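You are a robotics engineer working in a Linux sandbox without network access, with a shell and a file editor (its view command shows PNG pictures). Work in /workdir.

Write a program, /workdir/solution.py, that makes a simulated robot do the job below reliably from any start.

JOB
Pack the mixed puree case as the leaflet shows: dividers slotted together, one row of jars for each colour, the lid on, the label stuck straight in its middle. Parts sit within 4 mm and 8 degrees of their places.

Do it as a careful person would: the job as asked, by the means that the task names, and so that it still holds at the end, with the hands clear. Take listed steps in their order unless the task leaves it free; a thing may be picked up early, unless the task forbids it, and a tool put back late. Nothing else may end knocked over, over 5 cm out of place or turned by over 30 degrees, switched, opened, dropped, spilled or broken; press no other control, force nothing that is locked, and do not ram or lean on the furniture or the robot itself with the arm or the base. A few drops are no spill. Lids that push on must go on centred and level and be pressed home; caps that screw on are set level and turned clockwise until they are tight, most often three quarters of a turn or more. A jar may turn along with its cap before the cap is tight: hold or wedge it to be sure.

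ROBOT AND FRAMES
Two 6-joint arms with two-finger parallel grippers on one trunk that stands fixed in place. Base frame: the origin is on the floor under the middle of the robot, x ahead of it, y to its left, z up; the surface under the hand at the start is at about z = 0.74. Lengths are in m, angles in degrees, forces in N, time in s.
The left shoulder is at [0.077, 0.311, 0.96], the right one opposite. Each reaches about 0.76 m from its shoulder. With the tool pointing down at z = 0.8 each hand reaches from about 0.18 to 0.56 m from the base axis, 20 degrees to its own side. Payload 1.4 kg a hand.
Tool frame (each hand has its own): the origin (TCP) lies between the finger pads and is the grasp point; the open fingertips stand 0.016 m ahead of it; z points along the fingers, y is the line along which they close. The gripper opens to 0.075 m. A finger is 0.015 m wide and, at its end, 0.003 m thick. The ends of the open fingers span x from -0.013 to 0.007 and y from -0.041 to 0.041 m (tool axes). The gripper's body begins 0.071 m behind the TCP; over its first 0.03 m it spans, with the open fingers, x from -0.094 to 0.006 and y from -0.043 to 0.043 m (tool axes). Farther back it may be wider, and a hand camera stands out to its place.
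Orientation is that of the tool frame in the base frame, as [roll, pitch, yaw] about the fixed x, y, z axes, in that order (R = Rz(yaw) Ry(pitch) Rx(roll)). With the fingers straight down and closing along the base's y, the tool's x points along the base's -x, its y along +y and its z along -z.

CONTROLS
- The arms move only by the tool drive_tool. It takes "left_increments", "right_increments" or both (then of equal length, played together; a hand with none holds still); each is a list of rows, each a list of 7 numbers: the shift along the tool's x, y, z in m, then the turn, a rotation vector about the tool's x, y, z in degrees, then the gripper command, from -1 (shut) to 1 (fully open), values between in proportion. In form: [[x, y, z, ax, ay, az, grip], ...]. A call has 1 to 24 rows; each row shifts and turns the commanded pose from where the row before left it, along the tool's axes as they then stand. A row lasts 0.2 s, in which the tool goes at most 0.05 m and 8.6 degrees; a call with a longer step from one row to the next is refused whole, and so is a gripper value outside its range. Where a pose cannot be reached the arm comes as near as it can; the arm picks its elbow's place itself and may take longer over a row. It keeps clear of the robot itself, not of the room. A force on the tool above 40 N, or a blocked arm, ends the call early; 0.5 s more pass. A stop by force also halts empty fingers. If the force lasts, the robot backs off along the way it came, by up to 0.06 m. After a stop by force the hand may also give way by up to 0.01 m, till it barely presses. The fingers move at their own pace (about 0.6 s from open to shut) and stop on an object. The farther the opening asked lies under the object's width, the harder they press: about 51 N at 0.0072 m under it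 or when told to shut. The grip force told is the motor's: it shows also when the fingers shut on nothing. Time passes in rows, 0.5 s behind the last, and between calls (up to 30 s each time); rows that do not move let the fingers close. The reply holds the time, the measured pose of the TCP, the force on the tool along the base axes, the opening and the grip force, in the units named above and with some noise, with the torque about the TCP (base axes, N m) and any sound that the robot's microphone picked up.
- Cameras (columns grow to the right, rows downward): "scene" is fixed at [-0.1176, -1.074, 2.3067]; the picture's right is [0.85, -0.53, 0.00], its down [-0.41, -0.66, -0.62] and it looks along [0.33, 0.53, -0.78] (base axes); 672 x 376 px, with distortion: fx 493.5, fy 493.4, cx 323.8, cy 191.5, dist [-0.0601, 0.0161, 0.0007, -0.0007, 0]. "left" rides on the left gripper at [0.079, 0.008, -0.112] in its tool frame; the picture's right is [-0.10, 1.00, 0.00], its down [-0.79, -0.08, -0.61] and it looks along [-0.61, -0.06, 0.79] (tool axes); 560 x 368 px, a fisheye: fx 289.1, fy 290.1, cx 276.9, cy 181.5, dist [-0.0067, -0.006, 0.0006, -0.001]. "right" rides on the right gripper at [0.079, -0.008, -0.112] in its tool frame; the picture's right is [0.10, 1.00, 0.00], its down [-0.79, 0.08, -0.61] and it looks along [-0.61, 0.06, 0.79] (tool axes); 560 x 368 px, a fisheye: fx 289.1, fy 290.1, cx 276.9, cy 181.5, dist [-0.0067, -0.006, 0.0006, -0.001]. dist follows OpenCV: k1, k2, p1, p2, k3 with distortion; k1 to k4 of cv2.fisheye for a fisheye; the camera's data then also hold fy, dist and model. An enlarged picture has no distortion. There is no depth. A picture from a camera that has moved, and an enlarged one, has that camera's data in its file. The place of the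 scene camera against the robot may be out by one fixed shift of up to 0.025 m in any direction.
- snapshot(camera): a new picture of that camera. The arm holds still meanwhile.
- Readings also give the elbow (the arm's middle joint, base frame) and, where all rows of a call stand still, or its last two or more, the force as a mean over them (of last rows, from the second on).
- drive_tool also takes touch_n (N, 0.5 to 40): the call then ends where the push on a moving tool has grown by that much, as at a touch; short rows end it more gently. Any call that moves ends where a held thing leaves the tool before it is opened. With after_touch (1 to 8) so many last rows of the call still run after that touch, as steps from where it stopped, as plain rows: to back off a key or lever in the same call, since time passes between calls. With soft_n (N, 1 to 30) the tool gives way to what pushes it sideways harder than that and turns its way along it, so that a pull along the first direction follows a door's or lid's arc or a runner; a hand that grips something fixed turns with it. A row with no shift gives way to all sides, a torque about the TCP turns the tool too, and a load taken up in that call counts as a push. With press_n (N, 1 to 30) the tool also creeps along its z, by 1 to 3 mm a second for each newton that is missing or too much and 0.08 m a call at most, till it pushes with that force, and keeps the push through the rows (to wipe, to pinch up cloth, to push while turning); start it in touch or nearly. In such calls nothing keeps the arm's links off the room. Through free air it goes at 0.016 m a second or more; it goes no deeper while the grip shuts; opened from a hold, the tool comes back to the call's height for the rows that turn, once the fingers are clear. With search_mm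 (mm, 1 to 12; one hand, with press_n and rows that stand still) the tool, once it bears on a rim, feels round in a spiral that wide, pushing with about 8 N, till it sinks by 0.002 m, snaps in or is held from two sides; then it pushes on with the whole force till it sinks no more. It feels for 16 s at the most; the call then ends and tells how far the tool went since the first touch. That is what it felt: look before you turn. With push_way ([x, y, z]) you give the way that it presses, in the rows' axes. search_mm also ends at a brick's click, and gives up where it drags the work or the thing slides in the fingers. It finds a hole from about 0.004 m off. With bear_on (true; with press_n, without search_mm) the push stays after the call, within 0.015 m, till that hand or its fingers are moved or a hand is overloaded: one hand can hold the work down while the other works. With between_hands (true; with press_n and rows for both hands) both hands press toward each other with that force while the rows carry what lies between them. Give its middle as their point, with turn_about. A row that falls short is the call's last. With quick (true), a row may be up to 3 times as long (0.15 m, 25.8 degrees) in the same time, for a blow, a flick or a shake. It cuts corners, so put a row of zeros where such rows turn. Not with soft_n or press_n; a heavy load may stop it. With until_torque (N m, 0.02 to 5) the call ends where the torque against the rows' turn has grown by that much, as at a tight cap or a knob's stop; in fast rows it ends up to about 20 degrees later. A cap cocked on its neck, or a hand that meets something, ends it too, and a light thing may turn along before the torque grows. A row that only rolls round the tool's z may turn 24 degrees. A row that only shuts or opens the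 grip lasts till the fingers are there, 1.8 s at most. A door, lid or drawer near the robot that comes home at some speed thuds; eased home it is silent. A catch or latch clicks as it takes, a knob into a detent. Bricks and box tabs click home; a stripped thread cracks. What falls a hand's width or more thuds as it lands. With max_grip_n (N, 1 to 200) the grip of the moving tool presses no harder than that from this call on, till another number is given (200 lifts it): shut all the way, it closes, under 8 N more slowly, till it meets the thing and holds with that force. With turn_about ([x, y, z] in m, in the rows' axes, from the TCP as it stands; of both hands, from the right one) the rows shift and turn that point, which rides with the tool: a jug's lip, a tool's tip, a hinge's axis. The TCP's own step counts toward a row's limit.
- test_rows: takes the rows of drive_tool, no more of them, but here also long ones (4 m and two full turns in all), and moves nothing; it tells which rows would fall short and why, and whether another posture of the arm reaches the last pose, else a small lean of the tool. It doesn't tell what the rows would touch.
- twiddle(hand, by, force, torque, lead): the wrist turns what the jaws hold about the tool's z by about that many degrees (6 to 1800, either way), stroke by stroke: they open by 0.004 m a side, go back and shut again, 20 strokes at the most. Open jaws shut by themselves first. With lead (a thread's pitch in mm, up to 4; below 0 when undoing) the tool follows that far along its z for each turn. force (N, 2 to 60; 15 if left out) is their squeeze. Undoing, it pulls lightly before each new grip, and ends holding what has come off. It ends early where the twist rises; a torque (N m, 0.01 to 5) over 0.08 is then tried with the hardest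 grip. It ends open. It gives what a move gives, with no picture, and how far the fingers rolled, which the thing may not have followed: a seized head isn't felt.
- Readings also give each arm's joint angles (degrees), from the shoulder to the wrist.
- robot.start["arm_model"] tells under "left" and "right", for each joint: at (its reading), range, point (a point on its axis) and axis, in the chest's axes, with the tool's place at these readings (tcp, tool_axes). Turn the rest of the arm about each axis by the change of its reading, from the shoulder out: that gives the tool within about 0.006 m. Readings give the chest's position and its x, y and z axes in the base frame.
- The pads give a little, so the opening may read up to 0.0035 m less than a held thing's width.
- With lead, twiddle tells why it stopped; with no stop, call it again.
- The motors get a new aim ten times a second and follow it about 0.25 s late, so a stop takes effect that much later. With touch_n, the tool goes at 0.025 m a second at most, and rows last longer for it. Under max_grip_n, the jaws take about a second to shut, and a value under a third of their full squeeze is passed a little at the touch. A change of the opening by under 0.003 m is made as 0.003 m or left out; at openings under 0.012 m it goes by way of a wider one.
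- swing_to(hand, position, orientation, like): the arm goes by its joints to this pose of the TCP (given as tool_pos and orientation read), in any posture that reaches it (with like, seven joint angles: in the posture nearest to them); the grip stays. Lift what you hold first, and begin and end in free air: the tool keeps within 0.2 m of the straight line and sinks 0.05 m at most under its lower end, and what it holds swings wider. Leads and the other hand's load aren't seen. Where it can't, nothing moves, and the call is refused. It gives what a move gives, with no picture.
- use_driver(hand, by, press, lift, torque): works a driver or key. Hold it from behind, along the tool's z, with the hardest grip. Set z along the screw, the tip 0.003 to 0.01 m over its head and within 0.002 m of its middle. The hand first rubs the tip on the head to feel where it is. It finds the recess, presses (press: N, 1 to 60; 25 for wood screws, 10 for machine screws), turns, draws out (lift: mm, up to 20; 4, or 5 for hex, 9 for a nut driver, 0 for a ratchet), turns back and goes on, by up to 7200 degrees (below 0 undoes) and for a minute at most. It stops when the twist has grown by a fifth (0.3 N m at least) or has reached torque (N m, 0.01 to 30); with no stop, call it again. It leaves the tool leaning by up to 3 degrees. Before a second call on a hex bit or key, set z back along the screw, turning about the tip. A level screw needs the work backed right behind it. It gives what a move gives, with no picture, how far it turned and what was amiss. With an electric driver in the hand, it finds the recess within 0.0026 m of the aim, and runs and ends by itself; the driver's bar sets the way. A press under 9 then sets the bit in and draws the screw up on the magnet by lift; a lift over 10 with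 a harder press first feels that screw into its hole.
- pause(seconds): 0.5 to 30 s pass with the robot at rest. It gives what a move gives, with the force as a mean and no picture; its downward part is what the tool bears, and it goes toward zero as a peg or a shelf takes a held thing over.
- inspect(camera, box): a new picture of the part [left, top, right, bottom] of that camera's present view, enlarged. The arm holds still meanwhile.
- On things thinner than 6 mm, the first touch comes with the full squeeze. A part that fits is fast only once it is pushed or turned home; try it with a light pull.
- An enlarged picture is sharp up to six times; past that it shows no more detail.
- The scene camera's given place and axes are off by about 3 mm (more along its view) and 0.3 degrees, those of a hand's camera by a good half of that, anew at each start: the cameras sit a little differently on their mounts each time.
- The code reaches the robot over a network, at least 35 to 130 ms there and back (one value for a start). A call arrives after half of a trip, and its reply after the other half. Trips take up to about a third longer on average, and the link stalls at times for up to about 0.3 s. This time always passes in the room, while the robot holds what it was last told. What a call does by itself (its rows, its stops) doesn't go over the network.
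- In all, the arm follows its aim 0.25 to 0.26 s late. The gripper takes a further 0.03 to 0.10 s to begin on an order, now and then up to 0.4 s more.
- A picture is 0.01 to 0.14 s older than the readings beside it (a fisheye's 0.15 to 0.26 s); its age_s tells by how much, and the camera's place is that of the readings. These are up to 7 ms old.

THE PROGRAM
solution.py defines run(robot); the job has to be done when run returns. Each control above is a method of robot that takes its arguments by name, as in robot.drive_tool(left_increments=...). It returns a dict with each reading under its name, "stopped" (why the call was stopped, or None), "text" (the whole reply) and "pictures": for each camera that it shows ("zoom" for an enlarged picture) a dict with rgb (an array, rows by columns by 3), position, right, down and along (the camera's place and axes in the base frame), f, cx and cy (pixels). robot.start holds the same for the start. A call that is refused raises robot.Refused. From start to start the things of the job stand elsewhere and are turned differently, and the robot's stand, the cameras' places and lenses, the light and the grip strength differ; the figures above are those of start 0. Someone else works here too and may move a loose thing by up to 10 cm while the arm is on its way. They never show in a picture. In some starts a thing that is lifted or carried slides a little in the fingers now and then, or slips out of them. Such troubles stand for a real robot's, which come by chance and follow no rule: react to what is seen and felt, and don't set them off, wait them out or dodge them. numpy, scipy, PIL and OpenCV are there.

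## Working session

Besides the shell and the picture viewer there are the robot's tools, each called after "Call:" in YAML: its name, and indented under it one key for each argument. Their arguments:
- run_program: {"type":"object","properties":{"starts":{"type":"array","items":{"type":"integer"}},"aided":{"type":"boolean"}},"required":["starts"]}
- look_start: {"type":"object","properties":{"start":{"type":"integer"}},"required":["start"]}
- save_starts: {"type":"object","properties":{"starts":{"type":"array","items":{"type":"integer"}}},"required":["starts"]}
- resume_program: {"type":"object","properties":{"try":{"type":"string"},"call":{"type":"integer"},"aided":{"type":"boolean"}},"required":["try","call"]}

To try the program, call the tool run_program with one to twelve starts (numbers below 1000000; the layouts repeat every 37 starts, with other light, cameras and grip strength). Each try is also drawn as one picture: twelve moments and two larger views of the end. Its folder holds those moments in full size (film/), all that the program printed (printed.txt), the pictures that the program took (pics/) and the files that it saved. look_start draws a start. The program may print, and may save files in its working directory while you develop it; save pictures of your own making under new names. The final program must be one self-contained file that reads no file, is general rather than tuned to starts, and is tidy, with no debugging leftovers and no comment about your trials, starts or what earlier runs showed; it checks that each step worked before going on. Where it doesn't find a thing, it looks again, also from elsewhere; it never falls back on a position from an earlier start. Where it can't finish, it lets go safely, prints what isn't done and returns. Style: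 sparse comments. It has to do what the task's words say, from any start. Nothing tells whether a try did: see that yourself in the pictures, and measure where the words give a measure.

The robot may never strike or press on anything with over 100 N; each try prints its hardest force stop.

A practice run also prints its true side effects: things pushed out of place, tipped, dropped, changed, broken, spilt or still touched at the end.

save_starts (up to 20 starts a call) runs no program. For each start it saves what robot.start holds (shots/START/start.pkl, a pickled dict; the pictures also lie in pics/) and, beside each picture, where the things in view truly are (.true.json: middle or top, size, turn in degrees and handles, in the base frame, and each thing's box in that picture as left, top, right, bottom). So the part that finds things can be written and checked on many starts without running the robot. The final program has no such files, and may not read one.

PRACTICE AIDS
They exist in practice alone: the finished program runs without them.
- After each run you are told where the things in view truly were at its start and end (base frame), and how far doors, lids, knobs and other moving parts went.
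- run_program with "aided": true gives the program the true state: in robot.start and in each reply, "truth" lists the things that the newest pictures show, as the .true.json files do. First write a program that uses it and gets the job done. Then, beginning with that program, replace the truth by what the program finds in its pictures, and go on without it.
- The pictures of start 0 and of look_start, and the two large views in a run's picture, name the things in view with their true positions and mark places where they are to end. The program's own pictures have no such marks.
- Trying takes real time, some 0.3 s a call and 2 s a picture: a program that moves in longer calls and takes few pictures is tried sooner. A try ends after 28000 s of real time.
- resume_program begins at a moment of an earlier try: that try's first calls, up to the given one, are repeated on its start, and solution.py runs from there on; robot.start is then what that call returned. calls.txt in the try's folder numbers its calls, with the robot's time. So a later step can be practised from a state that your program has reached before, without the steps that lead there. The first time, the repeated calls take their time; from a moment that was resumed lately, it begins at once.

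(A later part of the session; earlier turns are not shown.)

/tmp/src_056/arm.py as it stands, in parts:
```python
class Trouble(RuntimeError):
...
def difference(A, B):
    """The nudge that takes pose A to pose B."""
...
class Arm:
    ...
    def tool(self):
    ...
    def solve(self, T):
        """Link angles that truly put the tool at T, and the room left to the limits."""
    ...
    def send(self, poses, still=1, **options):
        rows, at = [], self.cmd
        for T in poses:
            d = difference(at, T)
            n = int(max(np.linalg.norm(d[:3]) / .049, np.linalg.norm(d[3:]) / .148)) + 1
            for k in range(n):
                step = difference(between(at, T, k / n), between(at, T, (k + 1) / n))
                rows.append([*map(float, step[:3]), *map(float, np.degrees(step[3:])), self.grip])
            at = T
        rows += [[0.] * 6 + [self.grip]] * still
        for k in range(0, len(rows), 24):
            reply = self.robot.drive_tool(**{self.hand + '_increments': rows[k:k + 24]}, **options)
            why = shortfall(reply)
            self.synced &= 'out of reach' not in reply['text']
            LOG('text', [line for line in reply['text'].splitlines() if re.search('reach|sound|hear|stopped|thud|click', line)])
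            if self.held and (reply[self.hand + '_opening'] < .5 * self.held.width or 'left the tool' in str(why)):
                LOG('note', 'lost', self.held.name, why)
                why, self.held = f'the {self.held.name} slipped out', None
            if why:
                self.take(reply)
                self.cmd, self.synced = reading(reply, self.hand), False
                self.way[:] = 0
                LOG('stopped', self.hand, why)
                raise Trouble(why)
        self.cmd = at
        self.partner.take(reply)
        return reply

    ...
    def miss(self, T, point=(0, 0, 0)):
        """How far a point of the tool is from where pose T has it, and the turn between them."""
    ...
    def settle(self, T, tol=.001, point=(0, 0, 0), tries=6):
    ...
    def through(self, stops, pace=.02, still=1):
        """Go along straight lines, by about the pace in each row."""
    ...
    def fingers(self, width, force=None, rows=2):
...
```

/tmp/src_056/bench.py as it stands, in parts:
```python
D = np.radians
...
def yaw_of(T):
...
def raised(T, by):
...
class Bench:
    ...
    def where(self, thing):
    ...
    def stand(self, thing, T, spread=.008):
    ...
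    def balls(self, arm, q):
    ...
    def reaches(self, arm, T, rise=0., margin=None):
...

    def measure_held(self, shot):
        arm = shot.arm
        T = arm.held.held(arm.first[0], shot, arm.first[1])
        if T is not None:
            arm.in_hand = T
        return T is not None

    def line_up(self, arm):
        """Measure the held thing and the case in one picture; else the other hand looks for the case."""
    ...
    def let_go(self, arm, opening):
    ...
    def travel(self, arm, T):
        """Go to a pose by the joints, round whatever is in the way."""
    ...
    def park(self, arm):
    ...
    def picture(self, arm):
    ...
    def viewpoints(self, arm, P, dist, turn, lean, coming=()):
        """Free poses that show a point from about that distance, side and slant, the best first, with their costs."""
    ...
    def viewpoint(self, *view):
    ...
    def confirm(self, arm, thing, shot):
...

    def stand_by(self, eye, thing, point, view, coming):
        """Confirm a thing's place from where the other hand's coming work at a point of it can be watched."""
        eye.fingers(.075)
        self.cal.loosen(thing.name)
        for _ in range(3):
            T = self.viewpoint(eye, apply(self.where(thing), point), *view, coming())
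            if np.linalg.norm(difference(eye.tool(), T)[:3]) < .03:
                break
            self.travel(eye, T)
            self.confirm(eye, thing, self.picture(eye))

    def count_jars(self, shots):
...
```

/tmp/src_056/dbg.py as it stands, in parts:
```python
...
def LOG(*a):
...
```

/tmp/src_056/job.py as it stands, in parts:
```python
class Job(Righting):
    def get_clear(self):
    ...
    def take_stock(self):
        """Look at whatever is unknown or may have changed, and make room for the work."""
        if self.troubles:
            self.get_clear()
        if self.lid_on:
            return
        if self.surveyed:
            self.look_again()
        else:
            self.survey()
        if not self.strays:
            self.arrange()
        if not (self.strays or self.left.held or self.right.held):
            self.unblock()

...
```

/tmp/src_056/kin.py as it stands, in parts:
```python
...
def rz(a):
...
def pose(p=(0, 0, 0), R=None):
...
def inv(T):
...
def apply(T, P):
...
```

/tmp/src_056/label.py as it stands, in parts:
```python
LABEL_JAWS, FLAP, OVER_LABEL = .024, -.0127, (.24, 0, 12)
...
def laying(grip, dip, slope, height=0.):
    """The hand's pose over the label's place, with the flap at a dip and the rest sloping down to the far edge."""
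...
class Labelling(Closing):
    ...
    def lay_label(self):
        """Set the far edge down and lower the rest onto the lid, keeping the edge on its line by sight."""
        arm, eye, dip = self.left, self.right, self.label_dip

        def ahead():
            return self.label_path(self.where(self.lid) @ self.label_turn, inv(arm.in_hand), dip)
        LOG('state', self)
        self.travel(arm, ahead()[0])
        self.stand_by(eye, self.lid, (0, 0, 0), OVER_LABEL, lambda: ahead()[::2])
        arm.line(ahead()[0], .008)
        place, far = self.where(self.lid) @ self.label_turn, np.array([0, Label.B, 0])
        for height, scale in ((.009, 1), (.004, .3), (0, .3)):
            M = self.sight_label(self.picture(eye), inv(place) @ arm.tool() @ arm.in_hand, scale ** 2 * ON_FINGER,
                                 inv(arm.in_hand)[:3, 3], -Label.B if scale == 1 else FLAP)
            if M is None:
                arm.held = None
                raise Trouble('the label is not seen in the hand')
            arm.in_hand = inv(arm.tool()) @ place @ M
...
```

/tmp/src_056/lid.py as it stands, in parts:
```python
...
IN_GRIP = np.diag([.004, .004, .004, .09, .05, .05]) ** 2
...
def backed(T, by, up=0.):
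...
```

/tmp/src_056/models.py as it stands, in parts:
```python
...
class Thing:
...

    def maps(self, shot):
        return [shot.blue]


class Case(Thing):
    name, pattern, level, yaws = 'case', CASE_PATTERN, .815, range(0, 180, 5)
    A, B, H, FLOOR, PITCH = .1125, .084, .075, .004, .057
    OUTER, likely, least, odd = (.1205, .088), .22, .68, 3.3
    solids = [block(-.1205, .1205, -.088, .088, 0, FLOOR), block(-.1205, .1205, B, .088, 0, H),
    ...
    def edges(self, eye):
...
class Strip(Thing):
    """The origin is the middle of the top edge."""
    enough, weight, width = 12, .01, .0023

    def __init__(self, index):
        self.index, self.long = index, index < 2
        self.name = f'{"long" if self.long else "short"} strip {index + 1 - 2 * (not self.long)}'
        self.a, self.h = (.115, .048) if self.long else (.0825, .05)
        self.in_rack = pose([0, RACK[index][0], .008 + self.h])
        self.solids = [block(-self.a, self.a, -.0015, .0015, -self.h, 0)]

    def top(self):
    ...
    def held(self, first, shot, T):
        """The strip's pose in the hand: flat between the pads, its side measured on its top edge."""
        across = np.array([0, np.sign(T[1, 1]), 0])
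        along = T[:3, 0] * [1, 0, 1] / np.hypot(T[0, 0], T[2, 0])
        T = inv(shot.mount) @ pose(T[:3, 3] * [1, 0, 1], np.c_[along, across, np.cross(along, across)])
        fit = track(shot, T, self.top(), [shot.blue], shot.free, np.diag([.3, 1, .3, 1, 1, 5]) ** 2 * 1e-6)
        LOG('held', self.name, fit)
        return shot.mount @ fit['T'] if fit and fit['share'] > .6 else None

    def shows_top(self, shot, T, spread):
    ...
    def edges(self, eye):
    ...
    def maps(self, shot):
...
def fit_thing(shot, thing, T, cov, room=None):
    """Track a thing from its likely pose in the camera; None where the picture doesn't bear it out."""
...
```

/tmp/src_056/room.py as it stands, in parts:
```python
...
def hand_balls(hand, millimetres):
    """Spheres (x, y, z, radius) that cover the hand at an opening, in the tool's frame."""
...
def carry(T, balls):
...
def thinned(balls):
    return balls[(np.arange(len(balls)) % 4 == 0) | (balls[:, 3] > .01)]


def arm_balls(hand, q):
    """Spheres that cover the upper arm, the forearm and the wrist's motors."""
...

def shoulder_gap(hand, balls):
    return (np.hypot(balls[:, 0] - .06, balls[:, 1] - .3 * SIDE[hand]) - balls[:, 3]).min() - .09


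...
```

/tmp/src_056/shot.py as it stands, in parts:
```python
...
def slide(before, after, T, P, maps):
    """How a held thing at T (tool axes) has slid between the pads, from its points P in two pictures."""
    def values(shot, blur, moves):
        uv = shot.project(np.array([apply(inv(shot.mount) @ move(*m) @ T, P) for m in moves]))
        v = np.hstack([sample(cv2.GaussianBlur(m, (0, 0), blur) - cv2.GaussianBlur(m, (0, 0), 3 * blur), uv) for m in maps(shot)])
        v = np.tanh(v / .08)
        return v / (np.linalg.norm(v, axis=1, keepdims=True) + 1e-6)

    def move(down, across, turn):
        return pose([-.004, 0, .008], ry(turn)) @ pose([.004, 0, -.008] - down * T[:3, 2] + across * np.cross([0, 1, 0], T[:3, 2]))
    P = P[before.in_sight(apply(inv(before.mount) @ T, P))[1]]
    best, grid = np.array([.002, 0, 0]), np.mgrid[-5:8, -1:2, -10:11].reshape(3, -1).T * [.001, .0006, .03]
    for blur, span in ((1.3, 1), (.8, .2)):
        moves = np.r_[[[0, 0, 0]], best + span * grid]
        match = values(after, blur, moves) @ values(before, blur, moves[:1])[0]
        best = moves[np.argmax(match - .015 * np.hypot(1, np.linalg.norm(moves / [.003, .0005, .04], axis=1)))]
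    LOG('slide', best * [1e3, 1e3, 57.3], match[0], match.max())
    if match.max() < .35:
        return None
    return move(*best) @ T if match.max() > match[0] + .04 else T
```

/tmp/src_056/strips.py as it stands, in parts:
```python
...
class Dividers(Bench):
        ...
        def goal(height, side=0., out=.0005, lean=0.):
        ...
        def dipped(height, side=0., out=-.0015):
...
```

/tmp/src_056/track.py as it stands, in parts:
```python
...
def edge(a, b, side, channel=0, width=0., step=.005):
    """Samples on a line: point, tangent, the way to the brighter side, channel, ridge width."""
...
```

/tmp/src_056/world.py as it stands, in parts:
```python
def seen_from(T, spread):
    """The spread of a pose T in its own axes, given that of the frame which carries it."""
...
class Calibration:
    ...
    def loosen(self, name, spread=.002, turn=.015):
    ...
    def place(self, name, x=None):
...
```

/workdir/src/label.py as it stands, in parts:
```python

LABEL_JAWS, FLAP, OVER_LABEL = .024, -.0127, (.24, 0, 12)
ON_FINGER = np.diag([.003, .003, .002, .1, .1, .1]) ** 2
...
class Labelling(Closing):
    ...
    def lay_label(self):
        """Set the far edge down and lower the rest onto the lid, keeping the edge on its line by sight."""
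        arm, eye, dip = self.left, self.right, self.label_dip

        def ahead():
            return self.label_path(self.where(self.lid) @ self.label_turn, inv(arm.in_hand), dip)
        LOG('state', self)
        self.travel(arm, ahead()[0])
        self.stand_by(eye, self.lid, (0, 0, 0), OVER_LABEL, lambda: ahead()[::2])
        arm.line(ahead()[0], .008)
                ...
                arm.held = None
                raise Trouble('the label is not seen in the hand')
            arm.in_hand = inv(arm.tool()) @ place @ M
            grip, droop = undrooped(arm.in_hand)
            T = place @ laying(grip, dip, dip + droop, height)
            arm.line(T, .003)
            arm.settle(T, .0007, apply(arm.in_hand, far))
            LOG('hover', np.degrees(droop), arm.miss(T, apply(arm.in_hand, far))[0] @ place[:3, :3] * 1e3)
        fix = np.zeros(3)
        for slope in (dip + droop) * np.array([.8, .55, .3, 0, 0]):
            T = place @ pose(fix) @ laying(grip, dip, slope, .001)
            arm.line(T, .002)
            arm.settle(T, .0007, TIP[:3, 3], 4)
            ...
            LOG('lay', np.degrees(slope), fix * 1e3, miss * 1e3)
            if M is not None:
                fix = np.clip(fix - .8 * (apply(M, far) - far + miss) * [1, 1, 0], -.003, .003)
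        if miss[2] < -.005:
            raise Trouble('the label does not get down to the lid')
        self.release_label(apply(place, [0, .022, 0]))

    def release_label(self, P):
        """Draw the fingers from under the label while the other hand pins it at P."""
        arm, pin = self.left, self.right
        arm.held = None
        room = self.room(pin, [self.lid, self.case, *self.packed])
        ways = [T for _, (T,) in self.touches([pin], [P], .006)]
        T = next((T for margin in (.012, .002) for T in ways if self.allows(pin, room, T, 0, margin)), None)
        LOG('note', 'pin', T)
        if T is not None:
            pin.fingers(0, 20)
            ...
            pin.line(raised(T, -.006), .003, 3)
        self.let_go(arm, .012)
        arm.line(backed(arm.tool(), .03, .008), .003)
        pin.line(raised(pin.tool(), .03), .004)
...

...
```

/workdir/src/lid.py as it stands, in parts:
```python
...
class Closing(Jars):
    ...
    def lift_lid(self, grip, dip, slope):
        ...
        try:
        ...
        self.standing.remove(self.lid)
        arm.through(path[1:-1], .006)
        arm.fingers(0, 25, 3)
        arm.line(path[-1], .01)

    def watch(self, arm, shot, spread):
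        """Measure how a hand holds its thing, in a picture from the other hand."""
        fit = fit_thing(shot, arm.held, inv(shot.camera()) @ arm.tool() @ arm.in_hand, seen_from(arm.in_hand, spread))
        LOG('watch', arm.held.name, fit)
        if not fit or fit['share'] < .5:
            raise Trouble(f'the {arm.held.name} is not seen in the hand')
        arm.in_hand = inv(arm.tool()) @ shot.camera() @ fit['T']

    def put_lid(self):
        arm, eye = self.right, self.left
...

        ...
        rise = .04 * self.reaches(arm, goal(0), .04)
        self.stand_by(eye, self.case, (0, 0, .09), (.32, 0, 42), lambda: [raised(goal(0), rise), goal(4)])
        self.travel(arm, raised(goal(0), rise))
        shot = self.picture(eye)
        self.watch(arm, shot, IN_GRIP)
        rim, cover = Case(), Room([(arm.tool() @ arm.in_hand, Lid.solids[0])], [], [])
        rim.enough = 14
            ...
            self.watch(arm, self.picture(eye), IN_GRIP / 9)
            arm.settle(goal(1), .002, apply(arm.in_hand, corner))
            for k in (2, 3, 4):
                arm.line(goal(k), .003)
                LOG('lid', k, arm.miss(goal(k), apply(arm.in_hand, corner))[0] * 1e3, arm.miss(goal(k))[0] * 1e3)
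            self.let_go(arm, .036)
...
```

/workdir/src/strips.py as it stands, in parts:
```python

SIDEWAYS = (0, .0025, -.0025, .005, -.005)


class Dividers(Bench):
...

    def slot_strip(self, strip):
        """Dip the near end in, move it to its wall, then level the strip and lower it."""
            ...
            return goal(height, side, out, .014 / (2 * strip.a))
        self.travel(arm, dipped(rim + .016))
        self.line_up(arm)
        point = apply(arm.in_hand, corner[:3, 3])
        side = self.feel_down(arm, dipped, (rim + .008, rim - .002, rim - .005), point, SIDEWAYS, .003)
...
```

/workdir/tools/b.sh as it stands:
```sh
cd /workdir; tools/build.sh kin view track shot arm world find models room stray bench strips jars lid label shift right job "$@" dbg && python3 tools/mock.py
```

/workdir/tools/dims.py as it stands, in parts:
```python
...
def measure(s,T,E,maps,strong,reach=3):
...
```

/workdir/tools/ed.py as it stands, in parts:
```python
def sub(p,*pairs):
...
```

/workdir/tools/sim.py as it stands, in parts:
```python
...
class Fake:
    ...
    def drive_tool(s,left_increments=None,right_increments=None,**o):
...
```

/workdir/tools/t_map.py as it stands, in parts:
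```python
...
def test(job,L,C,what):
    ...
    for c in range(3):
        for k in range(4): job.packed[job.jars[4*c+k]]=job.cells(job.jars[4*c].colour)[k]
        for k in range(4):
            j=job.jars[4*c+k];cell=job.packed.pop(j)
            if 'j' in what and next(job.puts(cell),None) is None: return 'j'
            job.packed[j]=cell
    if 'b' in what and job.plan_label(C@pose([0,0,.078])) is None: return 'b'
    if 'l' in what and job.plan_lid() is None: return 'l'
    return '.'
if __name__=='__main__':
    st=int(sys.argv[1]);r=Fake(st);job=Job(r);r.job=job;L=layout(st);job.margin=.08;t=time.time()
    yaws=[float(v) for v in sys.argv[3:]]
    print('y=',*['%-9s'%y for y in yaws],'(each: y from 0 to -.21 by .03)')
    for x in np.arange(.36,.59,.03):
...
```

```bash
cd /workdir/tools; cat > e1.py <<'E'
from ed import sub
sub('src/room.py', "np.arange(len(balls)) % 4 == 0", "np.arange(len(balls)) % 3 == 0",
"""def shoulder_gap(""", '''def in_view(camera, P, balls):
    """Which points lie in a hand camera's picture and behind none of the balls."""
    Q, B = apply(inv(camera), P), apply(inv(camera), balls[:, :3])
    Q, far = Q / np.linalg.norm(Q, axis=1, keepdims=True), np.linalg.norm(B, axis=1)
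    hidden = (Q @ B.T / far > np.cos((balls[:, 3] + .006) / far))[:, (far > .07) & (B[:, 2] > .02)].any(1)
    return (abs(Q[:, :2]) < np.outer(np.sinc(np.arccos(Q[:, 2]) / np.pi), [.9, .6])).all(1) & ~hidden


def shoulder_gap(''')
sub('src/arm.py', """            if self.held and (reply[self.hand + '_opening'] < .5 * self.held.width or 'left the tool' in str(why)):
                LOG('note', 'lost', self.held.name, why)
                why, self.held = f'the {self.held.name} slipped out', None
""", """            loose = self.held and 'left the tool' in str(why)
            if loose:
                reply = self.robot.drive_tool(**{self.hand + '_increments': [[0.] * 6 + [self.grip]] * 8})
                why = f'the {self.held.name} came loose'
                LOG('note', 'loose', self.held.name, reply[self.hand + '_opening'])
            if self.held and (reply[self.hand + '_opening'] < .5 * self.held.width or loose and not self.held.width):
                LOG('note', 'lost', self.held.name, why)
                why, self.held = f'the {self.held.name} slipped out', None
""")
sub('src/models.py', """    def maps(self, shot):
        return [shot.blue]

""", '''    def maps(self, shot):
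        return [shot.blue]

    def facing(self, eye):
        """The sine of the angle under which an eye sees what there is to measure."""
        return eye[2] / np.linalg.norm(eye)

''',
"""    enough, weight, width = 12, .01, .0023
""", """    enough, weight, width, slid = 12, .01, .0023, False
""",
'''        """The strip's pose in the hand: flat between the pads, its side measured on its top edge."""
''', '''        """The strip's pose in the hand: flat between the pads, its side measured on its top edge, a wide turn roughly."""
        line = [(x, 0) for x in np.arange(-self.a - .002, self.a + .003, .001)]
        line += product((-self.a, self.a), np.arange(-.02, 0, .001))
        M = slide(first, shot, T, np.array([[x, y, z] for x, z in line for y in np.linspace(-.0022, .0022, 5)]), self.maps)
        self.slid = M is not T
        if M is not None and abs(difference(T, M)[4]) > .12:
            T = M
''',
"""        return shot.mount @ fit['T'] if fit and fit['share'] > .6 else None
""", """        return shot.mount @ (fit['T'] if fit and fit['share'] > .6 else T)

    def facing(self, eye):
        return min(abs(eye[1]), eye[2]) / np.linalg.norm(eye)
""")
sub('src/shot.py', "    if match.max() < .35:", "    if match.max() < .3:")
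sub('src/bench.py', '''    def stand_by(self, eye, thing, point, view, coming):
        """Confirm a thing's place from where the other hand's coming work at a point of it can be watched."""
        eye.fingers(.075)
        self.cal.loosen(thing.name)
        for _ in range(3):
            T = self.viewpoint(eye, apply(self.where(thing), point), *view, coming())
            if np.linalg.norm(difference(eye.tool(), T)[:3]) < .03:
                break
            self.travel(eye, T)
            self.confirm(eye, thing, self.picture(eye))
''', '''    def outlook(self, eye, T, thing, coming):
        """How well a hand at T would see a thing, and what the other hand holds in its coming poses; 0 to 1."""
        arm, camera, own = eye.partner, T @ eye.mount, carry(T, hand_balls(eye.hand, 75))

        def share(thing, W, balls):
            seat = apply(inv(W), camera[:3, 3])
            return in_view(camera, apply(W, thing.edges(seat)[::2, :3]), balls).mean() * min(1, thing.facing(seat) / .45)
        other = hand_balls(arm.hand, round(arm.opening * 1000))
        held = min(share(arm.held, P @ arm.in_hand, np.r_[own, carry(P, other), arm_balls(arm.hand, arm.solve(P)[0])]) for P in coming)
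        return held * min(1, share(thing, self.where(thing), own) / .6)

    def stand_by(self, eye, thing, point, view, coming):
        """Confirm a thing's place from where the other hand's coming work at a point of it can be watched."""
        eye.fingers(.075)
        self.cal.loosen(thing.name)
        dist, turn, lean = view
        for _ in range(3):
            W, poses, best = self.where(thing), coming(), (-9, None)
            for cost, T in self.viewpoints(eye, apply(W, point), dist, turn + (0, 45, -45)[self.troubles % 3], lean, poses):
                if 1 - cost / 15 < best[0]:
                    break
                best = max(best, (self.outlook(eye, T, thing, poses) - cost / 15, T), key=lambda way: way[0])
            if best[1] is None:
                raise Trouble('there is nowhere to look from')
            LOG('outlook', self.outlook(eye, best[1], thing, poses), best[0])
            self.travel(eye, best[1])
            self.confirm(eye, thing, self.picture(eye))
            if max(np.linalg.norm(difference(A, B)[:3]) for A, B in ((W, self.where(thing)), (best[1], eye.tool()))) < .012:
                return

    def watch(self, arm, shot, spread):
        """Measure how a hand holds its thing, in a picture from the other hand; whether that worked."""
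        fit = fit_thing(shot, arm.held, inv(shot.camera()) @ arm.tool() @ arm.in_hand, seen_from(arm.in_hand, spread))
        LOG('watch', arm.held.name, fit)
        if fit and fit['share'] > .5:
            arm.in_hand = inv(arm.tool()) @ shot.camera() @ fit['T']
            return True
        return False
''',
'''    def measure_held(self, shot):
        arm = shot.arm
        T = arm.held.held(arm.first[0], shot, arm.first[1])
        if T is not None:
            arm.in_hand = T
        return T is not None
''', '''    def measure_held(self, shot):
        arm = shot.arm
        T = arm.held.held(arm.first[0], shot, arm.first[1])
        if T is not None:
            arm.in_hand = T
        return T is not None
''')
sub('src/strips.py', """SIDEWAYS = (0, .0025, -.0025, .005, -.005)
""", """SIDEWAYS = (0, .0025, -.0025, .005, -.005)
IN_PINCH = np.diag([.002, .0008, .003, .003, .09, .003]) ** 2
""",
"""    def slot_strip(self, strip):""", '''    def watch_strip(self):
        """The other hand measures from the side how the held strip has turned in the fingers."""
        arm, eye = self.right, self.left
        middle = apply(inv(self.where(self.case)) @ arm.tool(), arm.in_hand[:3, 3])
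        self.stand_by(eye, self.case, middle, (.27, 0, 40), lambda: [arm.tool()])
        if self.watch(arm, self.picture(eye), IN_PINCH):
            arm.first = self.picture(arm), arm.in_hand
        self.park(eye)

    def slot_strip(self, strip):''',
"""        self.travel(arm, dipped(rim + .016))
        self.line_up(arm)
""", """        self.travel(arm, dipped(rim + .016 + .03 * self.reaches(arm, dipped(rim + .016), .03, .01)))
        self.measure_held(self.picture(arm))
        if strip.slid or self.troubles:
            self.watch_strip()
        arm.line(dipped(rim + .016), .008)
        self.line_up(arm)
""")
sub('src/lid.py', '''    def watch(self, arm, shot, spread):
        """Measure how a hand holds its thing, in a picture from the other hand."""
        fit = fit_thing(shot, arm.held, inv(shot.camera()) @ arm.tool() @ arm.in_hand, seen_from(arm.in_hand, spread))
        LOG('watch', arm.held.name, fit)
        if not fit or fit['share'] < .5:
            raise Trouble(f'the {arm.held.name} is not seen in the hand')
        arm.in_hand = inv(arm.tool()) @ shot.camera() @ fit['T']

''', '',
"""        self.stand_by(eye, self.case, (0, 0, .09), (.32, 0, 42), lambda: [raised(goal(0), rise), goal(4)])
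        self.travel(arm, raised(goal(0), rise))
        shot = self.picture(eye)
        self.watch(arm, shot, IN_GRIP)
""", """        self.stand_by(eye, self.case, (0, 0, .12), (.32, 0, 42), lambda: [raised(goal(0), rise), goal(1), goal(4)])
        self.travel(arm, raised(goal(0), rise))
        shot = self.picture(eye)
        if not self.watch(arm, shot, IN_GRIP) and self.troubles < 3:
            raise Trouble('the lid is not seen in the hand')
""",
"""            arm.settle(goal(1), .002, apply(arm.in_hand, corner))
""", """            arm.settle(goal(1), .002, apply(arm.in_hand, corner))
            if np.linalg.norm(arm.miss(goal(1), apply(arm.in_hand, corner))[0]) > .01:
                raise Trouble('the lid is held back on its way')
""",
"""        arm.through(path[1:-1], .006)
        arm.fingers(0, 25, 3)
        arm.line(path[-1], .01)
""", """        for k in range(4):
            try:
                arm.through(path[1:-1] if k == 0 else path[-2:-1], .006)
                arm.fingers(0, 25, 3)
                return arm.line(path[-1], .01)
            except Trouble:
                if not arm.held:
                    arm.line(backed(arm.tool(), .035), .006)
                    self.stand(self.lid, self.where(self.lid), .01)
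                    raise
        raise Trouble('the lid does not stay in the fingers')
""")
sub('src/label.py', """        fix = np.zeros(3)
        for slope in (dip + droop) * np.array([.8, .55, .3, 0, 0]):
""", """        fix = np.zeros(3)
        for k, slope in enumerate([.8 * (dip + droop), .55 * (dip + droop)] + [PINNED] * 10):
""",
"""            if M is not None:
                fix = np.clip(fix - .8 * (apply(M, far) - far + miss) * [1, 1, 0], -.003, .003)
        if miss[2] < -.005:
            raise Trouble('the label does not get down to the lid')
        self.release_label(apply(place, [0, .022, 0]))

    def release_label(self, P):
        \"\"\"Draw the fingers from under the label while the other hand pins it at P.\"\"\"
        arm, pin = self.left, self.right
        arm.held = None
        room = self.room(pin, [self.lid, self.case, *self.packed])
""", """            if M is not None:
                off = (apply(M, far) - rz(yaw_of(M)) @ far) * [1, 1, 0]
                if slope == PINNED and np.linalg.norm(off) < .0004 + .00015 * k:
                    break
                fix = np.clip(fix - .8 * (off + miss) * [1, 1, 0], -.005, .005)
        if miss[2] < -.005:
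            raise Trouble('the label does not get down to the lid')
        self.release_label(apply(place, [0, .026, 0]), place @ pose(fix - miss * [1, 1, 0]) @ laying(grip, dip, 0, .001))

    def release_label(self, P, flat):
        \"\"\"While the other hand pins the label at P, lay it flat and draw the fingers from under it.\"\"\"
        arm, pin = self.left, self.right
        arm.held = None
        room = self.room(pin, [self.lid, self.case, *self.packed], coming=[flat])
""",
"""        self.let_go(arm, .012)
""", """        arm.line(flat, .002)
        self.let_go(arm, .012)
""",
"LABEL_JAWS, FLAP, OVER_LABEL = .024, -.0127, (.24, 0, 12)", "LABEL_JAWS, FLAP, OVER_LABEL, PINNED = .024, -.0127, (.24, 0, 12), D(11)",
'''"""Set the far edge down and lower the rest onto the lid, keeping the edge on its line by sight."""''',
'''"""Set the far edge down and lower the rest nearly onto the lid, until the label is seen in its place."""''')
sub('src/job.py', """        if self.troubles:
            self.get_clear()
""", """        if self.troubles:
            if isinstance(self.right.held, Strip):
                self.measure_held(self.picture(self.right))
            self.get_clear()
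""")
E
python e1.py; cat stubs.py; sed -n 1,200p sim.py | head -90; grep -n "measure_held\|stand_by\|watch(" ../src/right.py
```

```text
Bench.measure_held = lambda self, shot: True
true_mount = lambda shots: shots[0].arm.mount
Jar.shows_cap = lambda *a: True
Jars.count_cells = lambda *a: None
Closing.watch = lambda *a: None
Closing.lid_corners = lambda self: apply(raised(self.where(self.case), .078), [[x, y, 0] for x in (-.1, .1) for y in (-.07, .07)])
Labelling.sight_label = lambda self, shot, M, *a: M
Strip.shows_top = lambda *a: True
"""offline kinematic mock: python3 tools/sim.py [-v] starts...  (runs solution.py w/o dbg, perception bypassed)"""
import sys,json,pickle,traceback,time,os
import numpy as np
np.set_printoptions(precision=1,suppress=True,linewidth=200)
src=open('/workdir/solution.py').read().split('\nimport pickle, traceback')[0]
verbose='-v' in sys.argv
g={'LOG':(lambda *a:print('  ',*[('%.4g'%x if isinstance(x,float) else x) for x in a]) if verbose else None)}
g['traceback']=traceback
g['save_state']=lambda *a:None
exec(compile(src,'solution.py','exec'),g);globals().update({k:v for k,v in g.items() if not k.startswith('__')})
class Refused(Exception): pass
class Fake:
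    Refused=Refused
    def __init__(s,start):
        s.start=pickle.load(open(f'/workdir/shots/{start}/start.pkl','rb'))
        s.cmd={h:reading(s.start,h) for h in SIDE};s.q={h:ik(h,s.cmd[h])[0] for h in SIDE};s.open={h:.075 for h in SIDE};s.calls=0;s.rows=0;s.pics=0;s.worst=[]
    def reply(s):
        r={'stopped':None,'text':''}
        for h in SIDE:
            T=fk(h,s.q[h]);r[h+'_tool_pos']=T[:3,3];r[h+'_orientation']=Rot.from_matrix(T[:3,:3]).as_euler('xyz',degrees=True);r[h+'_opening']=s.open[h];r[h+'_wrist_force']=[0,0,0]
        s.calls+=1;return r
    def drive_tool(s,left_increments=None,right_increments=None,**o):
        for h,rows in (('left',left_increments),('right',right_increments)):
            if not rows: continue
            assert 1<=len(rows)<=24
            arm=s.job.arms[h]
            for r in rows:
                assert np.linalg.norm(r[:3])<=.05 and np.linalg.norm(r[3:6])<=8.6 and -1<=r[6]<=1,r
                s.cmd[h]=nudge(s.cmd[h],np.r_[r[:3],np.radians(r[3:6])]);qc=ik(h,s.cmd[h])[0];qc=qc-arm.sag(qc)
                f=np.radians([[.35,1.1,.2,.9,.65,.6],[.35,1.1,1.1,.4,.65,.6]])
                s.q[h]=np.clip(s.q[h],qc-f[0],qc+f[1]);s.rows+=1
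                want=(r[6]+1)/2*.075
                s.open[h]=max(want,s.width(h) if want<.001 else 0)
        return s.reply()
    def width(s,h):
        arm=s.job.arms[h]
        if arm.held: t=arm.held
        else:
            P=apply(arm.tool(),[0,0,.012]);things=s.job.standing+s.job.rack.strips+list(s.job.packed)
            def dist(t):
                p=apply(inv(s.job.where(t)),P);return min(np.linalg.norm(np.maximum(abs(p-c)-hh,0)) for c,hh in t.solids)
            t=min(things,key=dist)
            if dist(t)>.006: return 0.
        return {Strip:.0023,Jar:.042,Lid:.026,Label:.0001,Case:.007,Rack:.01}[type(t)]
    def swing_to(s,hand,position,orientation):
        s.cmd[hand]=pose(position,Rot.from_euler('xyz',orientation,degrees=True).as_matrix());return s.reply()
    def pause(s,seconds): return s.reply()
class Pic:
    def __init__(s,arm): s.arm,s.hand=arm,arm.hand;s.C=arm.tool()@arm.mount
    def camera(s): return s.C
def layout(start):
    real=f'/workdir/layouts/{start%37}.pkl'
    if os.path.exists(real): return pickle.load(open(real,'rb'))
    t=json.load(open(f'/workdir/shots/{start}/pics/000_scene.true.json'));t=t if isinstance(t,list) else t['things']
    P=lambda k,z=.74:pose([*k['centre'][:2],z],rz(np.radians(k['yaw'])));rng=np.random.default_rng(start)
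    L={'case':P(t[0]),'rack':P(t[3])};c,r=L['case'][:3,3],L['rack'][:3,3]
    L['lid']=pose([r[0]+.225,min(r[1]-.06,c[1]-.3),.7965],rz(np.radians(rng.uniform(80,100))))
    jars=[np.array(k['centre'][:2]) for k in t[6:]]
    for _ in range(999):
        p=np.array([c[0]+rng.uniform(.13,.22),c[1]+rng.uniform(.34,.45)])
        if all(np.linalg.norm(p+[.02,0]-j)>.11 for j in jars): break
    L['label']=pose([*p,.815],rz(np.radians(rng.uniform(-100,-80))))
    while len(jars)<12:
        p=c[:2]+rng.uniform([-.17,-.2],[.15,.5])
        if all(np.linalg.norm(p-j)>.09 for j in jars) and all((abs(apply(inv(L[k]),[*p,0])[:2])>m).any() for k,m in (('case',[.165,.133]),('rack',[.16,.12]),('lid',[.17,.14]),('label',[.1,.13]))): jars.append(p)
    for i,k in enumerate(rng.permutation(12)): L[f'{list(Jar.HUES)[i//4]} jar {i%4+1}']=pose([*jars[k],.74])
    return L
def simulate(start,run=None):
    robot=Fake(start);L=layout(start)
    init=Bench.__init__
    def new(self,r): init(self,r);r.job=self
    def picture(self,arm): robot.pics+=1;return Pic(arm)
    def spot(self,thing,shots,**o):
        if thing not in self.standing: self.stand(thing,L[thing.name])
        return True
    def count(self,shots,*a,**o):
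        for j in self.jars:
            if j not in self.standing and j not in self.packed: self.stand(j,L[j.name])
        return True
    Bench.__init__,Bench.picture,Bench.check,Bench.spot,Bench.count_jars=new,picture,lambda *a,**k:True,spot,count
    if os.path.exists('/workdir/tools/stubs.py'): exec(open('/workdir/tools/stubs.py').read(),g)
    t=time.time();log=[];old=g['LOG'];g['LOG']=lambda *a:(log.append(a),old(*a))
    try: (run(robot,L) if run else g['run'](robot));out='ok'
    except Exception as e: out=traceback.format_exc()[-900:] if verbose else repr(e)+' '+'>'.join(f.name for f in traceback.extract_tb(e.__traceback__)[2:])
    Bench.__init__=init;g['LOG']=old
    drops=[round(a[5][2]*1e3) for a in log if a[0]=='direct']
    print(start,np.round(L['case'][:2,3]*1e3),round(np.degrees(yaw_of(L['case']))),out,'| calls',robot.calls,'pics',robot.pics,'detours',sum(a[0]=='detour' for a in log),'drops',drops,*[a[2] for a in log if a[:2]==('note','trouble')],*['slide %s %s %d'%(a[2],np.round((a[4]-a[3])[:2,3]*1e3),np.degrees(wrap(yaw_of(a[4])-yaw_of(a[3])))) for a in log if a[:2]==('note','slide')],'cleared',sum(a[0]=='clear' for a in log),'%.0fs'%(time.time()-t),flush=True)
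if __name__=='__main__':
    for s in [int(a) for a in sys.argv[1:] if a!='-v']: simulate(s)
```

```bash
cd /workdir/tools; python - <<'E'
from ed import sub
sub('src/shot.py', "    if match.max() < .3:", "    if match.max() < .35:")
sub('tools/stubs.py',"Closing.watch = lambda *a: None","Bench.watch = lambda *a: True\nStrip.slid = 'SLID' in __import__('os').environ")
sub('tools/sim.py',"'cleared',sum(","'outlook',' '.join('%.2f'%a[1] for a in log if a[0]=='outlook'),'pin',[a[2] is not None for a in log if a[:2]==('note','pin')],'cleared',sum(")
sub('tools/sim.py',"'drops',drops,","")
E
./b.sh x3; export OMP_NUM_THREADS=1 SLID=1; (timeout 570 python sim.py 0 1 2 3 4 5 6 7 8 9 > /tmp/s0.txt 2>&1 &) ; timeout 570 python sim.py 10 11 12 13 14 15 16 17 18 19 > /tmp/s1.txt 2>&1; sleep 5; cat /tmp/s0.txt /tmp/s1.txt | cut -c1-260
```

```text
ok
0 [488. -68.] 91 ok | calls 737 pics 153 detours 0 outlook 0.84 0.84 0.78 0.83 0.83 0.76 0.83 pin [True] cleared 0 40s
1 [505. -60.] 1 ok | calls 749 pics 157 detours 0 slide right [-30. -30.] 0 outlook 0.88 0.88 0.75 0.74 0.75 0.63 0.89 pin [True] cleared 0 129s
2 [470. -25.] 86 ok | calls 738 pics 153 detours 0 outlook 0.84 0.84 0.79 0.83 0.79 0.77 0.83 pin [True] cleared 0 44s
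3 [557. -71.] -2 ok | calls 759 pics 163 detours 0 slide right [-60.  30.] -8 outlook 0.88 0.84 0.79 0.83 0.76 0.83 0.87 pin [True] cleared 1 64s
4 [414. -53.] 96 ok | calls 755 pics 163 detours 0 slide right [15. 30.] 23 outlook 0.80 0.66 0.83 0.88 0.88 0.70 0.87 pin [True] cleared 1 50s
5 [498. -74.] 91 ok | calls 785 pics 181 detours 0 there is no way to bring the green jar 3 to its cell slide right [30. 30.] -8 slide right [-15.   0.] 0 outlook 0.84 0.84 0.78 0.79 0.83 0.67 0.85 pin [True] cleared 1 49s
6 [443. -78.] 96 ok | calls 756 pics 157 detours 0 slide left [ 0. 30.] 24 outlook 0.80 0.73 0.83 0.88 0.88 0.71 0.85 pin [True] cleared 0 54s
7 [349. -61.] 3 ok | calls 764 pics 163 detours 0 slide right [ 0. 60.] -24 outlook 0.88 0.88 0.62 0.83 0.79 0.72 0.89 pin [True] cleared 1 62s
10 [ 464. -208.] 93 ok | calls 750 pics 157 detours 0 slide right [0. 0.] 8 outlook 0.84 0.80 0.83 0.83 0.83 0.84 0.85 pin [True] cleared 0 33s
11 [ 532. -153.] 84 ok | calls 741 pics 157 detours 0 slide right [-30.   0.] 15 outlook 0.80 0.84 0.83 0.88 0.83 0.67 0.83 pin [True] cleared 0 62s
12 [456. -92.] 85 ok | calls 751 pics 157 detours 0 slide right [15.  0.] 23 outlook 0.84 0.80 0.83 0.83 0.83 0.68 0.83 pin [True] cleared 0 43s
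Not done: long strip 2, short strip 1, short strip 2, short strip 3, purple jar 1, purple jar 2, purple jar 3, purple jar 4, green jar 1, green jar 2, green jar 3, green jar 4, orange jar 1, orange jar 2, orange jar 3, orange jar 4, lid, label. Gave up because
13 [ 581. -188.] 83 ok | calls 200 pics 85 detours 0 there is nowhere to put the purple jar 3 there is nowhere to look from there is nowhere to look from there is nowhere to look from there is nowhere to look from there is nowhere to look from there is nowhere
14 [402. -55.] 92 ok | calls 752 pics 157 detours 0 slide right [44.  0.] 23 outlook 0.80 0.76 0.83 0.88 0.83 0.68 0.83 pin [True] cleared 0 45s
15 [ 542. -123.] 87 ok | calls 749 pics 157 detours 0 slide right [ 0. 30.] 0 outlook 0.76 0.84 0.75 0.83 0.83 0.81 0.82 pin [True] cleared 0 33s
16 [ 499. -131.] 94 ok | calls 761 pics 163 detours 0 slide right [30. 30.] -8 outlook 0.84 0.84 0.75 0.83 0.83 0.74 0.80 pin [True] cleared 1 41s
17 [ 447. -131.] 88 ok | calls 749 pics 157 detours 0 slide right [-30.   0.] 24 outlook 0.80 0.73 0.83 0.83 0.88 0.65 0.87 pin [True] cleared 0 43s
18 [447. -50.] 176 ok | calls 735 pics 153 detours 0 outlook 0.88 0.88 0.75 0.83 0.83 0.66 0.87 pin [True] cleared 0 37s
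19 [ 502. -123.] 177 ok | calls 764 pics 163 detours 0 slide right [-30. 100.] 0 outlook 0.88 0.88 0.74 0.83 0.83 0.73 0.87 pin [True] cleared 1 70s
```

```bash
cd /workdir/tools; python - <<'E'
from ed import sub
sub('src/strips.py', """        middle = apply(inv(self.where(self.case)) @ arm.tool(), arm.in_hand[:3, 3])
        self.stand_by(eye, self.case, middle, (.27, 0, 40), lambda: [arm.tool()])
        if self.watch(arm, self.picture(eye), IN_PINCH):
            arm.first = self.picture(arm), arm.in_hand
        self.park(eye)
""", """        middle = apply(inv(self.where(self.case)) @ arm.tool(), arm.in_hand[:3, 3])
        if self.stand_by(eye, self.case, middle, (.27, 0, 40), lambda: [arm.tool()]) and self.watch(arm, self.picture(eye), IN_PINCH):
            arm.first = self.picture(arm), arm.in_hand
        self.park(eye)
""")
sub('src/bench.py', """            if best[1] is None:
                raise Trouble('there is nowhere to look from')
""", """            if best[1] is None:
                return False
""", """ < .012:
                return
""", """ < .012:
                break
        return True
""", '''"""Confirm a thing's place from where the other hand's coming work at a point of it can be watched."""''',
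'''"""Confirm a thing's place from where the other hand's coming work at a point of it can be watched, if it can."""''')
sub('src/lid.py', """        self.stand_by(eye, self.case, (0, 0, .12), (.32, 0, 42), lambda: [raised(goal(0), rise), goal(1), goal(4)])
""", """        self.stand_by(eye, self.case, (0, 0, .12), (.32, 0, 42), lambda: [raised(goal(0), rise), goal(1), goal(4)])
""")
sub('src/label.py', """        self.stand_by(eye, self.lid, (0, 0, 0), OVER_LABEL, lambda: ahead()[::2])
""", """        if not self.stand_by(eye, self.lid, (0, 0, 0), OVER_LABEL, lambda: ahead()[::2]):
            raise Trouble('there is nowhere to watch the label from')
""")
E
./b.sh x3; cat ../src/right.py
```

```text
ok


BEHIND, LEANS = pose([0, 0, -.05]), (0, 8, 16, 22)


def stray_grips():
    """The hand's poses on a jar's cap and body, with the width there."""
    for height, turn, tilt in product((None, .036, .012), D(range(0, 360, 20)), range(-176, 180, 12)):
        if height:
            yield pose([0, 0, height], aim(turn, D(tilt))) @ inv(PAD), .051
        elif abs(tilt) < 95:
            yield on_cap((0, 0, 0), turn, tilt), .044


def leaning(P, heading, lean):
    """The pose of a jar that touches the table at a lean, with its middle over P."""
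    R = rz(heading) @ ry(lean)
    return pose([*(P - MIDDLE * R[:, 2])[:2], TABLE + max(r * abs(sin(lean)) - z * cos(lean) for z, r in Jar.PROFILE)], R)


class Righting(Shifting):
    """Stands a fallen jar up again, if need be after laying it down elsewhere."""

    def locate(self, jar, shots):
        """The match and the pose of a jar that is in a cell of another row, or lies anywhere."""
        for cell in (cell for colour in Jar.HUES if colour != jar.colour for cell in self.open_cells(colour)):
            if sum(bool(jar.shows_cap(shot, self.where(self.case) @ cell)) for shot in shots) > 1:
                return 1, self.where(self.case) @ cell
        known = [self.where(t) for t in (*self.standing, *self.packed, *self.strays)
                 if isinstance(t, Jar) and t.colour == jar.colour and t is not jar]
        views = [(shot, stray_map(shot, jar.colour, known)) for shot in shots]
        return max((fit_stray(views, P) for P in stray_places(views)), key=lambda fit: fit[0], default=(0, None))

    def find_strays(self, shots):
        """Find the jars that stand neither on the table nor in their rows, the plainest first."""
        self.strays, matches = {}, {}
        for jar in self.jars:
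            if jar not in self.standing and jar not in self.packed:
                match, T = self.locate(jar, shots)
                LOG('note', 'stray', jar.name, match, T)
                if match > .3:
                    self.strays[jar], matches[jar] = T, match
        self.strays = {jar: self.strays[jar] for jar in sorted(matches, key=matches.get, reverse=True)}

    def stray_picks(self, arm, jar, T, gone=()):
        """The ways to take a jar that lies at T: cost, grip and opening."""
        room = self.room(arm, [jar, *gone], True)
        for G, width in stray_grips():
            H = T @ G
            if H[2, 2] < -.35 and abs(H[2, 1]) < .6 and self.reaches(arm, H, .07) and self.reaches(arm, H @ BEHIND):
                for spare in (.02, .012, .006):
                    if all(self.allows(arm, room, P, width + spare, .0015) for P in (H, H @ BEHIND, raised(H, .03))):
                        yield abs(H[2, 1]) + .01 / spare + .002 / self.leeway(arm, room, H, width + spare), G, width + spare
                        break

    def rests(self, arm, jar, in_hand, spots, leans):
        """The ways to set a jar down: cost, spot, heading and lean."""
        room, way = self.room(arm, [jar], True), np.sign(held_tilt(in_hand))
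        for lean, P, turn in product(way * D(leans), spots, D([0, 45, -45, 80, -80, 110, -110])):
            heading = radial(arm.hand, P) + turn
            H = carrying(in_hand, leaning(P, heading, lean)[:3, 3], heading, lean)
            if self.reaches(arm, H, .06) and self.allows(arm, room, H, .071, .004):
                yield abs(lean) * 3, P, heading, lean

    def handy_spots(self, arm, jar):
        """Free spots, those with the most room and an easy reach first."""
        room = self.room(arm, [jar], True)
        return sorted(self.free_spots(jar), key=lambda P: abs(np.hypot(P[0] - .06, P[1] - .3 * SIDE[arm.hand]) - .38) / 3
                      - min(room.distances(P[None] + [0, 0, .03])[0], .1))[:60:2]

    def plan_righting(self, jar, T, arms, gone=(), at_once=False):
        """The hand, grip and opening that stand a jar up, or else lay it where that can be done."""
        picks = sorted(((*way, arm) for arm in arms for way in self.stray_picks(arm, jar, T, gone)), key=lambda way: way[0])
        spots, found, plans = {arm: self.handy_spots(arm, jar) for arm in arms}, {}, []
        for cost, G, opening, arm in picks:
            key = arm, round(held_tilt(inv(G)), 2), round(G[2, 3], 3)
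            if key not in found:
                found[key] = next(self.rests(arm, jar, inv(G), spots[arm], LEANS), None)
            if found[key]:
                plans.append((cost + found[key][0], arm, G, opening))
        if plans or at_once:
            return min(plans, key=lambda plan: plan[0])[1:] if plans else None
        return next(((arm, G, opening) for _, G, opening, arm in picks[:12] if self.plan_laying(arm, jar, inv(G))), None)

    def plan_laying(self, arm, jar, in_hand):
        ways = self.rests(arm, jar, in_hand, self.handy_spots(arm, jar), [90])
        return next((way for way in islice(ways, 8) if self.plan_righting(jar, leaning(*way[1:]), [arm], at_once=True)), None)

    def set_down(self, arm):
        """Stand the held jar on a free spot, else lay it there."""
        jar = arm.held
        way = next(self.rests(arm, jar, arm.in_hand, self.handy_spots(arm, jar), LEANS), None)
        way = way or self.plan_laying(arm, jar, arm.in_hand)
        if not way:
            raise Trouble(f'there is nowhere to put the {jar.name}')
        T = leaning(*way[1:])
        LOG('note', 'set down', way[1] * 1e3, np.degrees([way[2] - radial(arm.hand, way[1]), way[3], held_tilt(arm.in_hand)]))
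        H = carrying(arm.in_hand, T[:3, 3], *way[2:])
        self.travel(arm, raised(H, .06))
        arm.through([raised(H, .012), raised(H, -.002)], .006)
        self.let_go(arm, .071)
        if T[2, 2] > .5:
            self.stand(jar, pose(T[:3, 3]))
        else:
            self.strays[jar] = T
        arm.line(raised(arm.tool(), .06), .01)
        if jar in self.standing and not self.check(self.look(arm, way[1] + [0, 0, .04], .2, 0, 35), jar, .55):
            raise Trouble(f'the {jar.name} does not stand where it was put')

    def unload_jar(self):
        """Find a cell, else a free spot, for the jar that a hand still holds."""
        arm = self.left if isinstance(self.left.held, Jar) else self.right
        jar, tilt = arm.held, np.degrees(held_tilt(arm.in_hand))
        key = arm, min(TILTS, key=lambda usual: abs(usual - tilt))
        due = next(thing for thing in self.strips + self.jars if thing not in self.packed)
        if self.troubles < 2 and abs(key[1] - tilt) < 8 and arm.opening < .047 and due.name.startswith(jar.colour) and not self.strays:
            ways = [(puts[key], cell) for cell in self.open_cells(jar.colour) for puts in [dict(self.puts(cell))] if key in puts]
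            if ways:
                way, cell = min(ways, key=lambda w: w[0])
                return self.cell_jar(arm, jar, cell, *way[1:])
        self.set_down(arm)

    def sight_stray(self, arm, jar):
        arm.fingers(.075)
        P = apply(self.strays[jar], [0, 0, MIDDLE])
        shots = [self.look(arm, P, .2, turn, lean) for turn, lean in ((-70, 45), (70, 45), (0, 15))]
        match, T = self.locate(jar, shots)
        LOG('note', 'sighted', jar.name, match, T)
        if match < .3:
            raise Trouble(f'the fallen {jar.name} is not where it was')
        self.strays[jar] = T

    def right_jar(self):
        jar = next(iter(self.strays))
        arms = list(self.arms.values())
        plan = self.plan_righting(jar, self.strays[jar], arms)
        if not plan:
            for other in sorted(self.standing, key=lambda t: np.linalg.norm((self.where(t) - self.strays[jar])[:3, 3]))[:3]:
                if isinstance(other, Jar) and self.plan_righting(jar, self.strays[jar], arms, [other]):
                    return self.clear_jar(other, self.where(self.case))
            plan = self.tight().plan_righting(jar, self.strays[jar], arms)
        if plan:
            self.park(plan[0].partner)
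            self.sight_stray(plan[0], jar)
            plan = next(filter(None, (bench.plan_righting(jar, self.strays[jar], plan[:1]) for bench in (self, self.tight()))), None)
        if not plan:
            raise Trouble(f'there is no way to take the fallen {jar.name}')
        arm, G, opening = plan
        LOG('note', 'righting', arm.hand, self.strays[jar] @ G, G, opening)
        H = self.strays[jar] @ G
        arm.fingers(opening)
        self.travel(arm, H @ BEHIND)
        arm.line(H, .005)
        arm.settle(H, .0015)
        width = arm.fingers(0, 50, 4)
        LOG('width', width, arm.miss(H)[0] * 1e3)
        if not .04 < width < .054:
            arm.fingers(opening, rows=3)
            arm.line(H @ BEHIND, .006)
            raise Trouble(f'the fingers missed the fallen {jar.name}')
        on_top, narrow = apply(G, PAD[:3, 3])[2], width < .0475
        if on_top < .02 and narrow or on_top > .05 and not narrow:
            self.strays[jar] = self.strays[jar] @ pose([0, 0, 2 * MIDDLE], ry(np.pi))
        self.take(arm, jar)
        del self.strays[jar]
        arm.came = [H @ BEHIND, H, raised(H, .07)]
        arm.line(raised(arm.tool(), .07), .008)
        self.set_down(arm)
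        if any(other is not jar and other not in self.standing and other not in self.packed for other in self.jars):
            raise Trouble('not all jars are accounted for')
```

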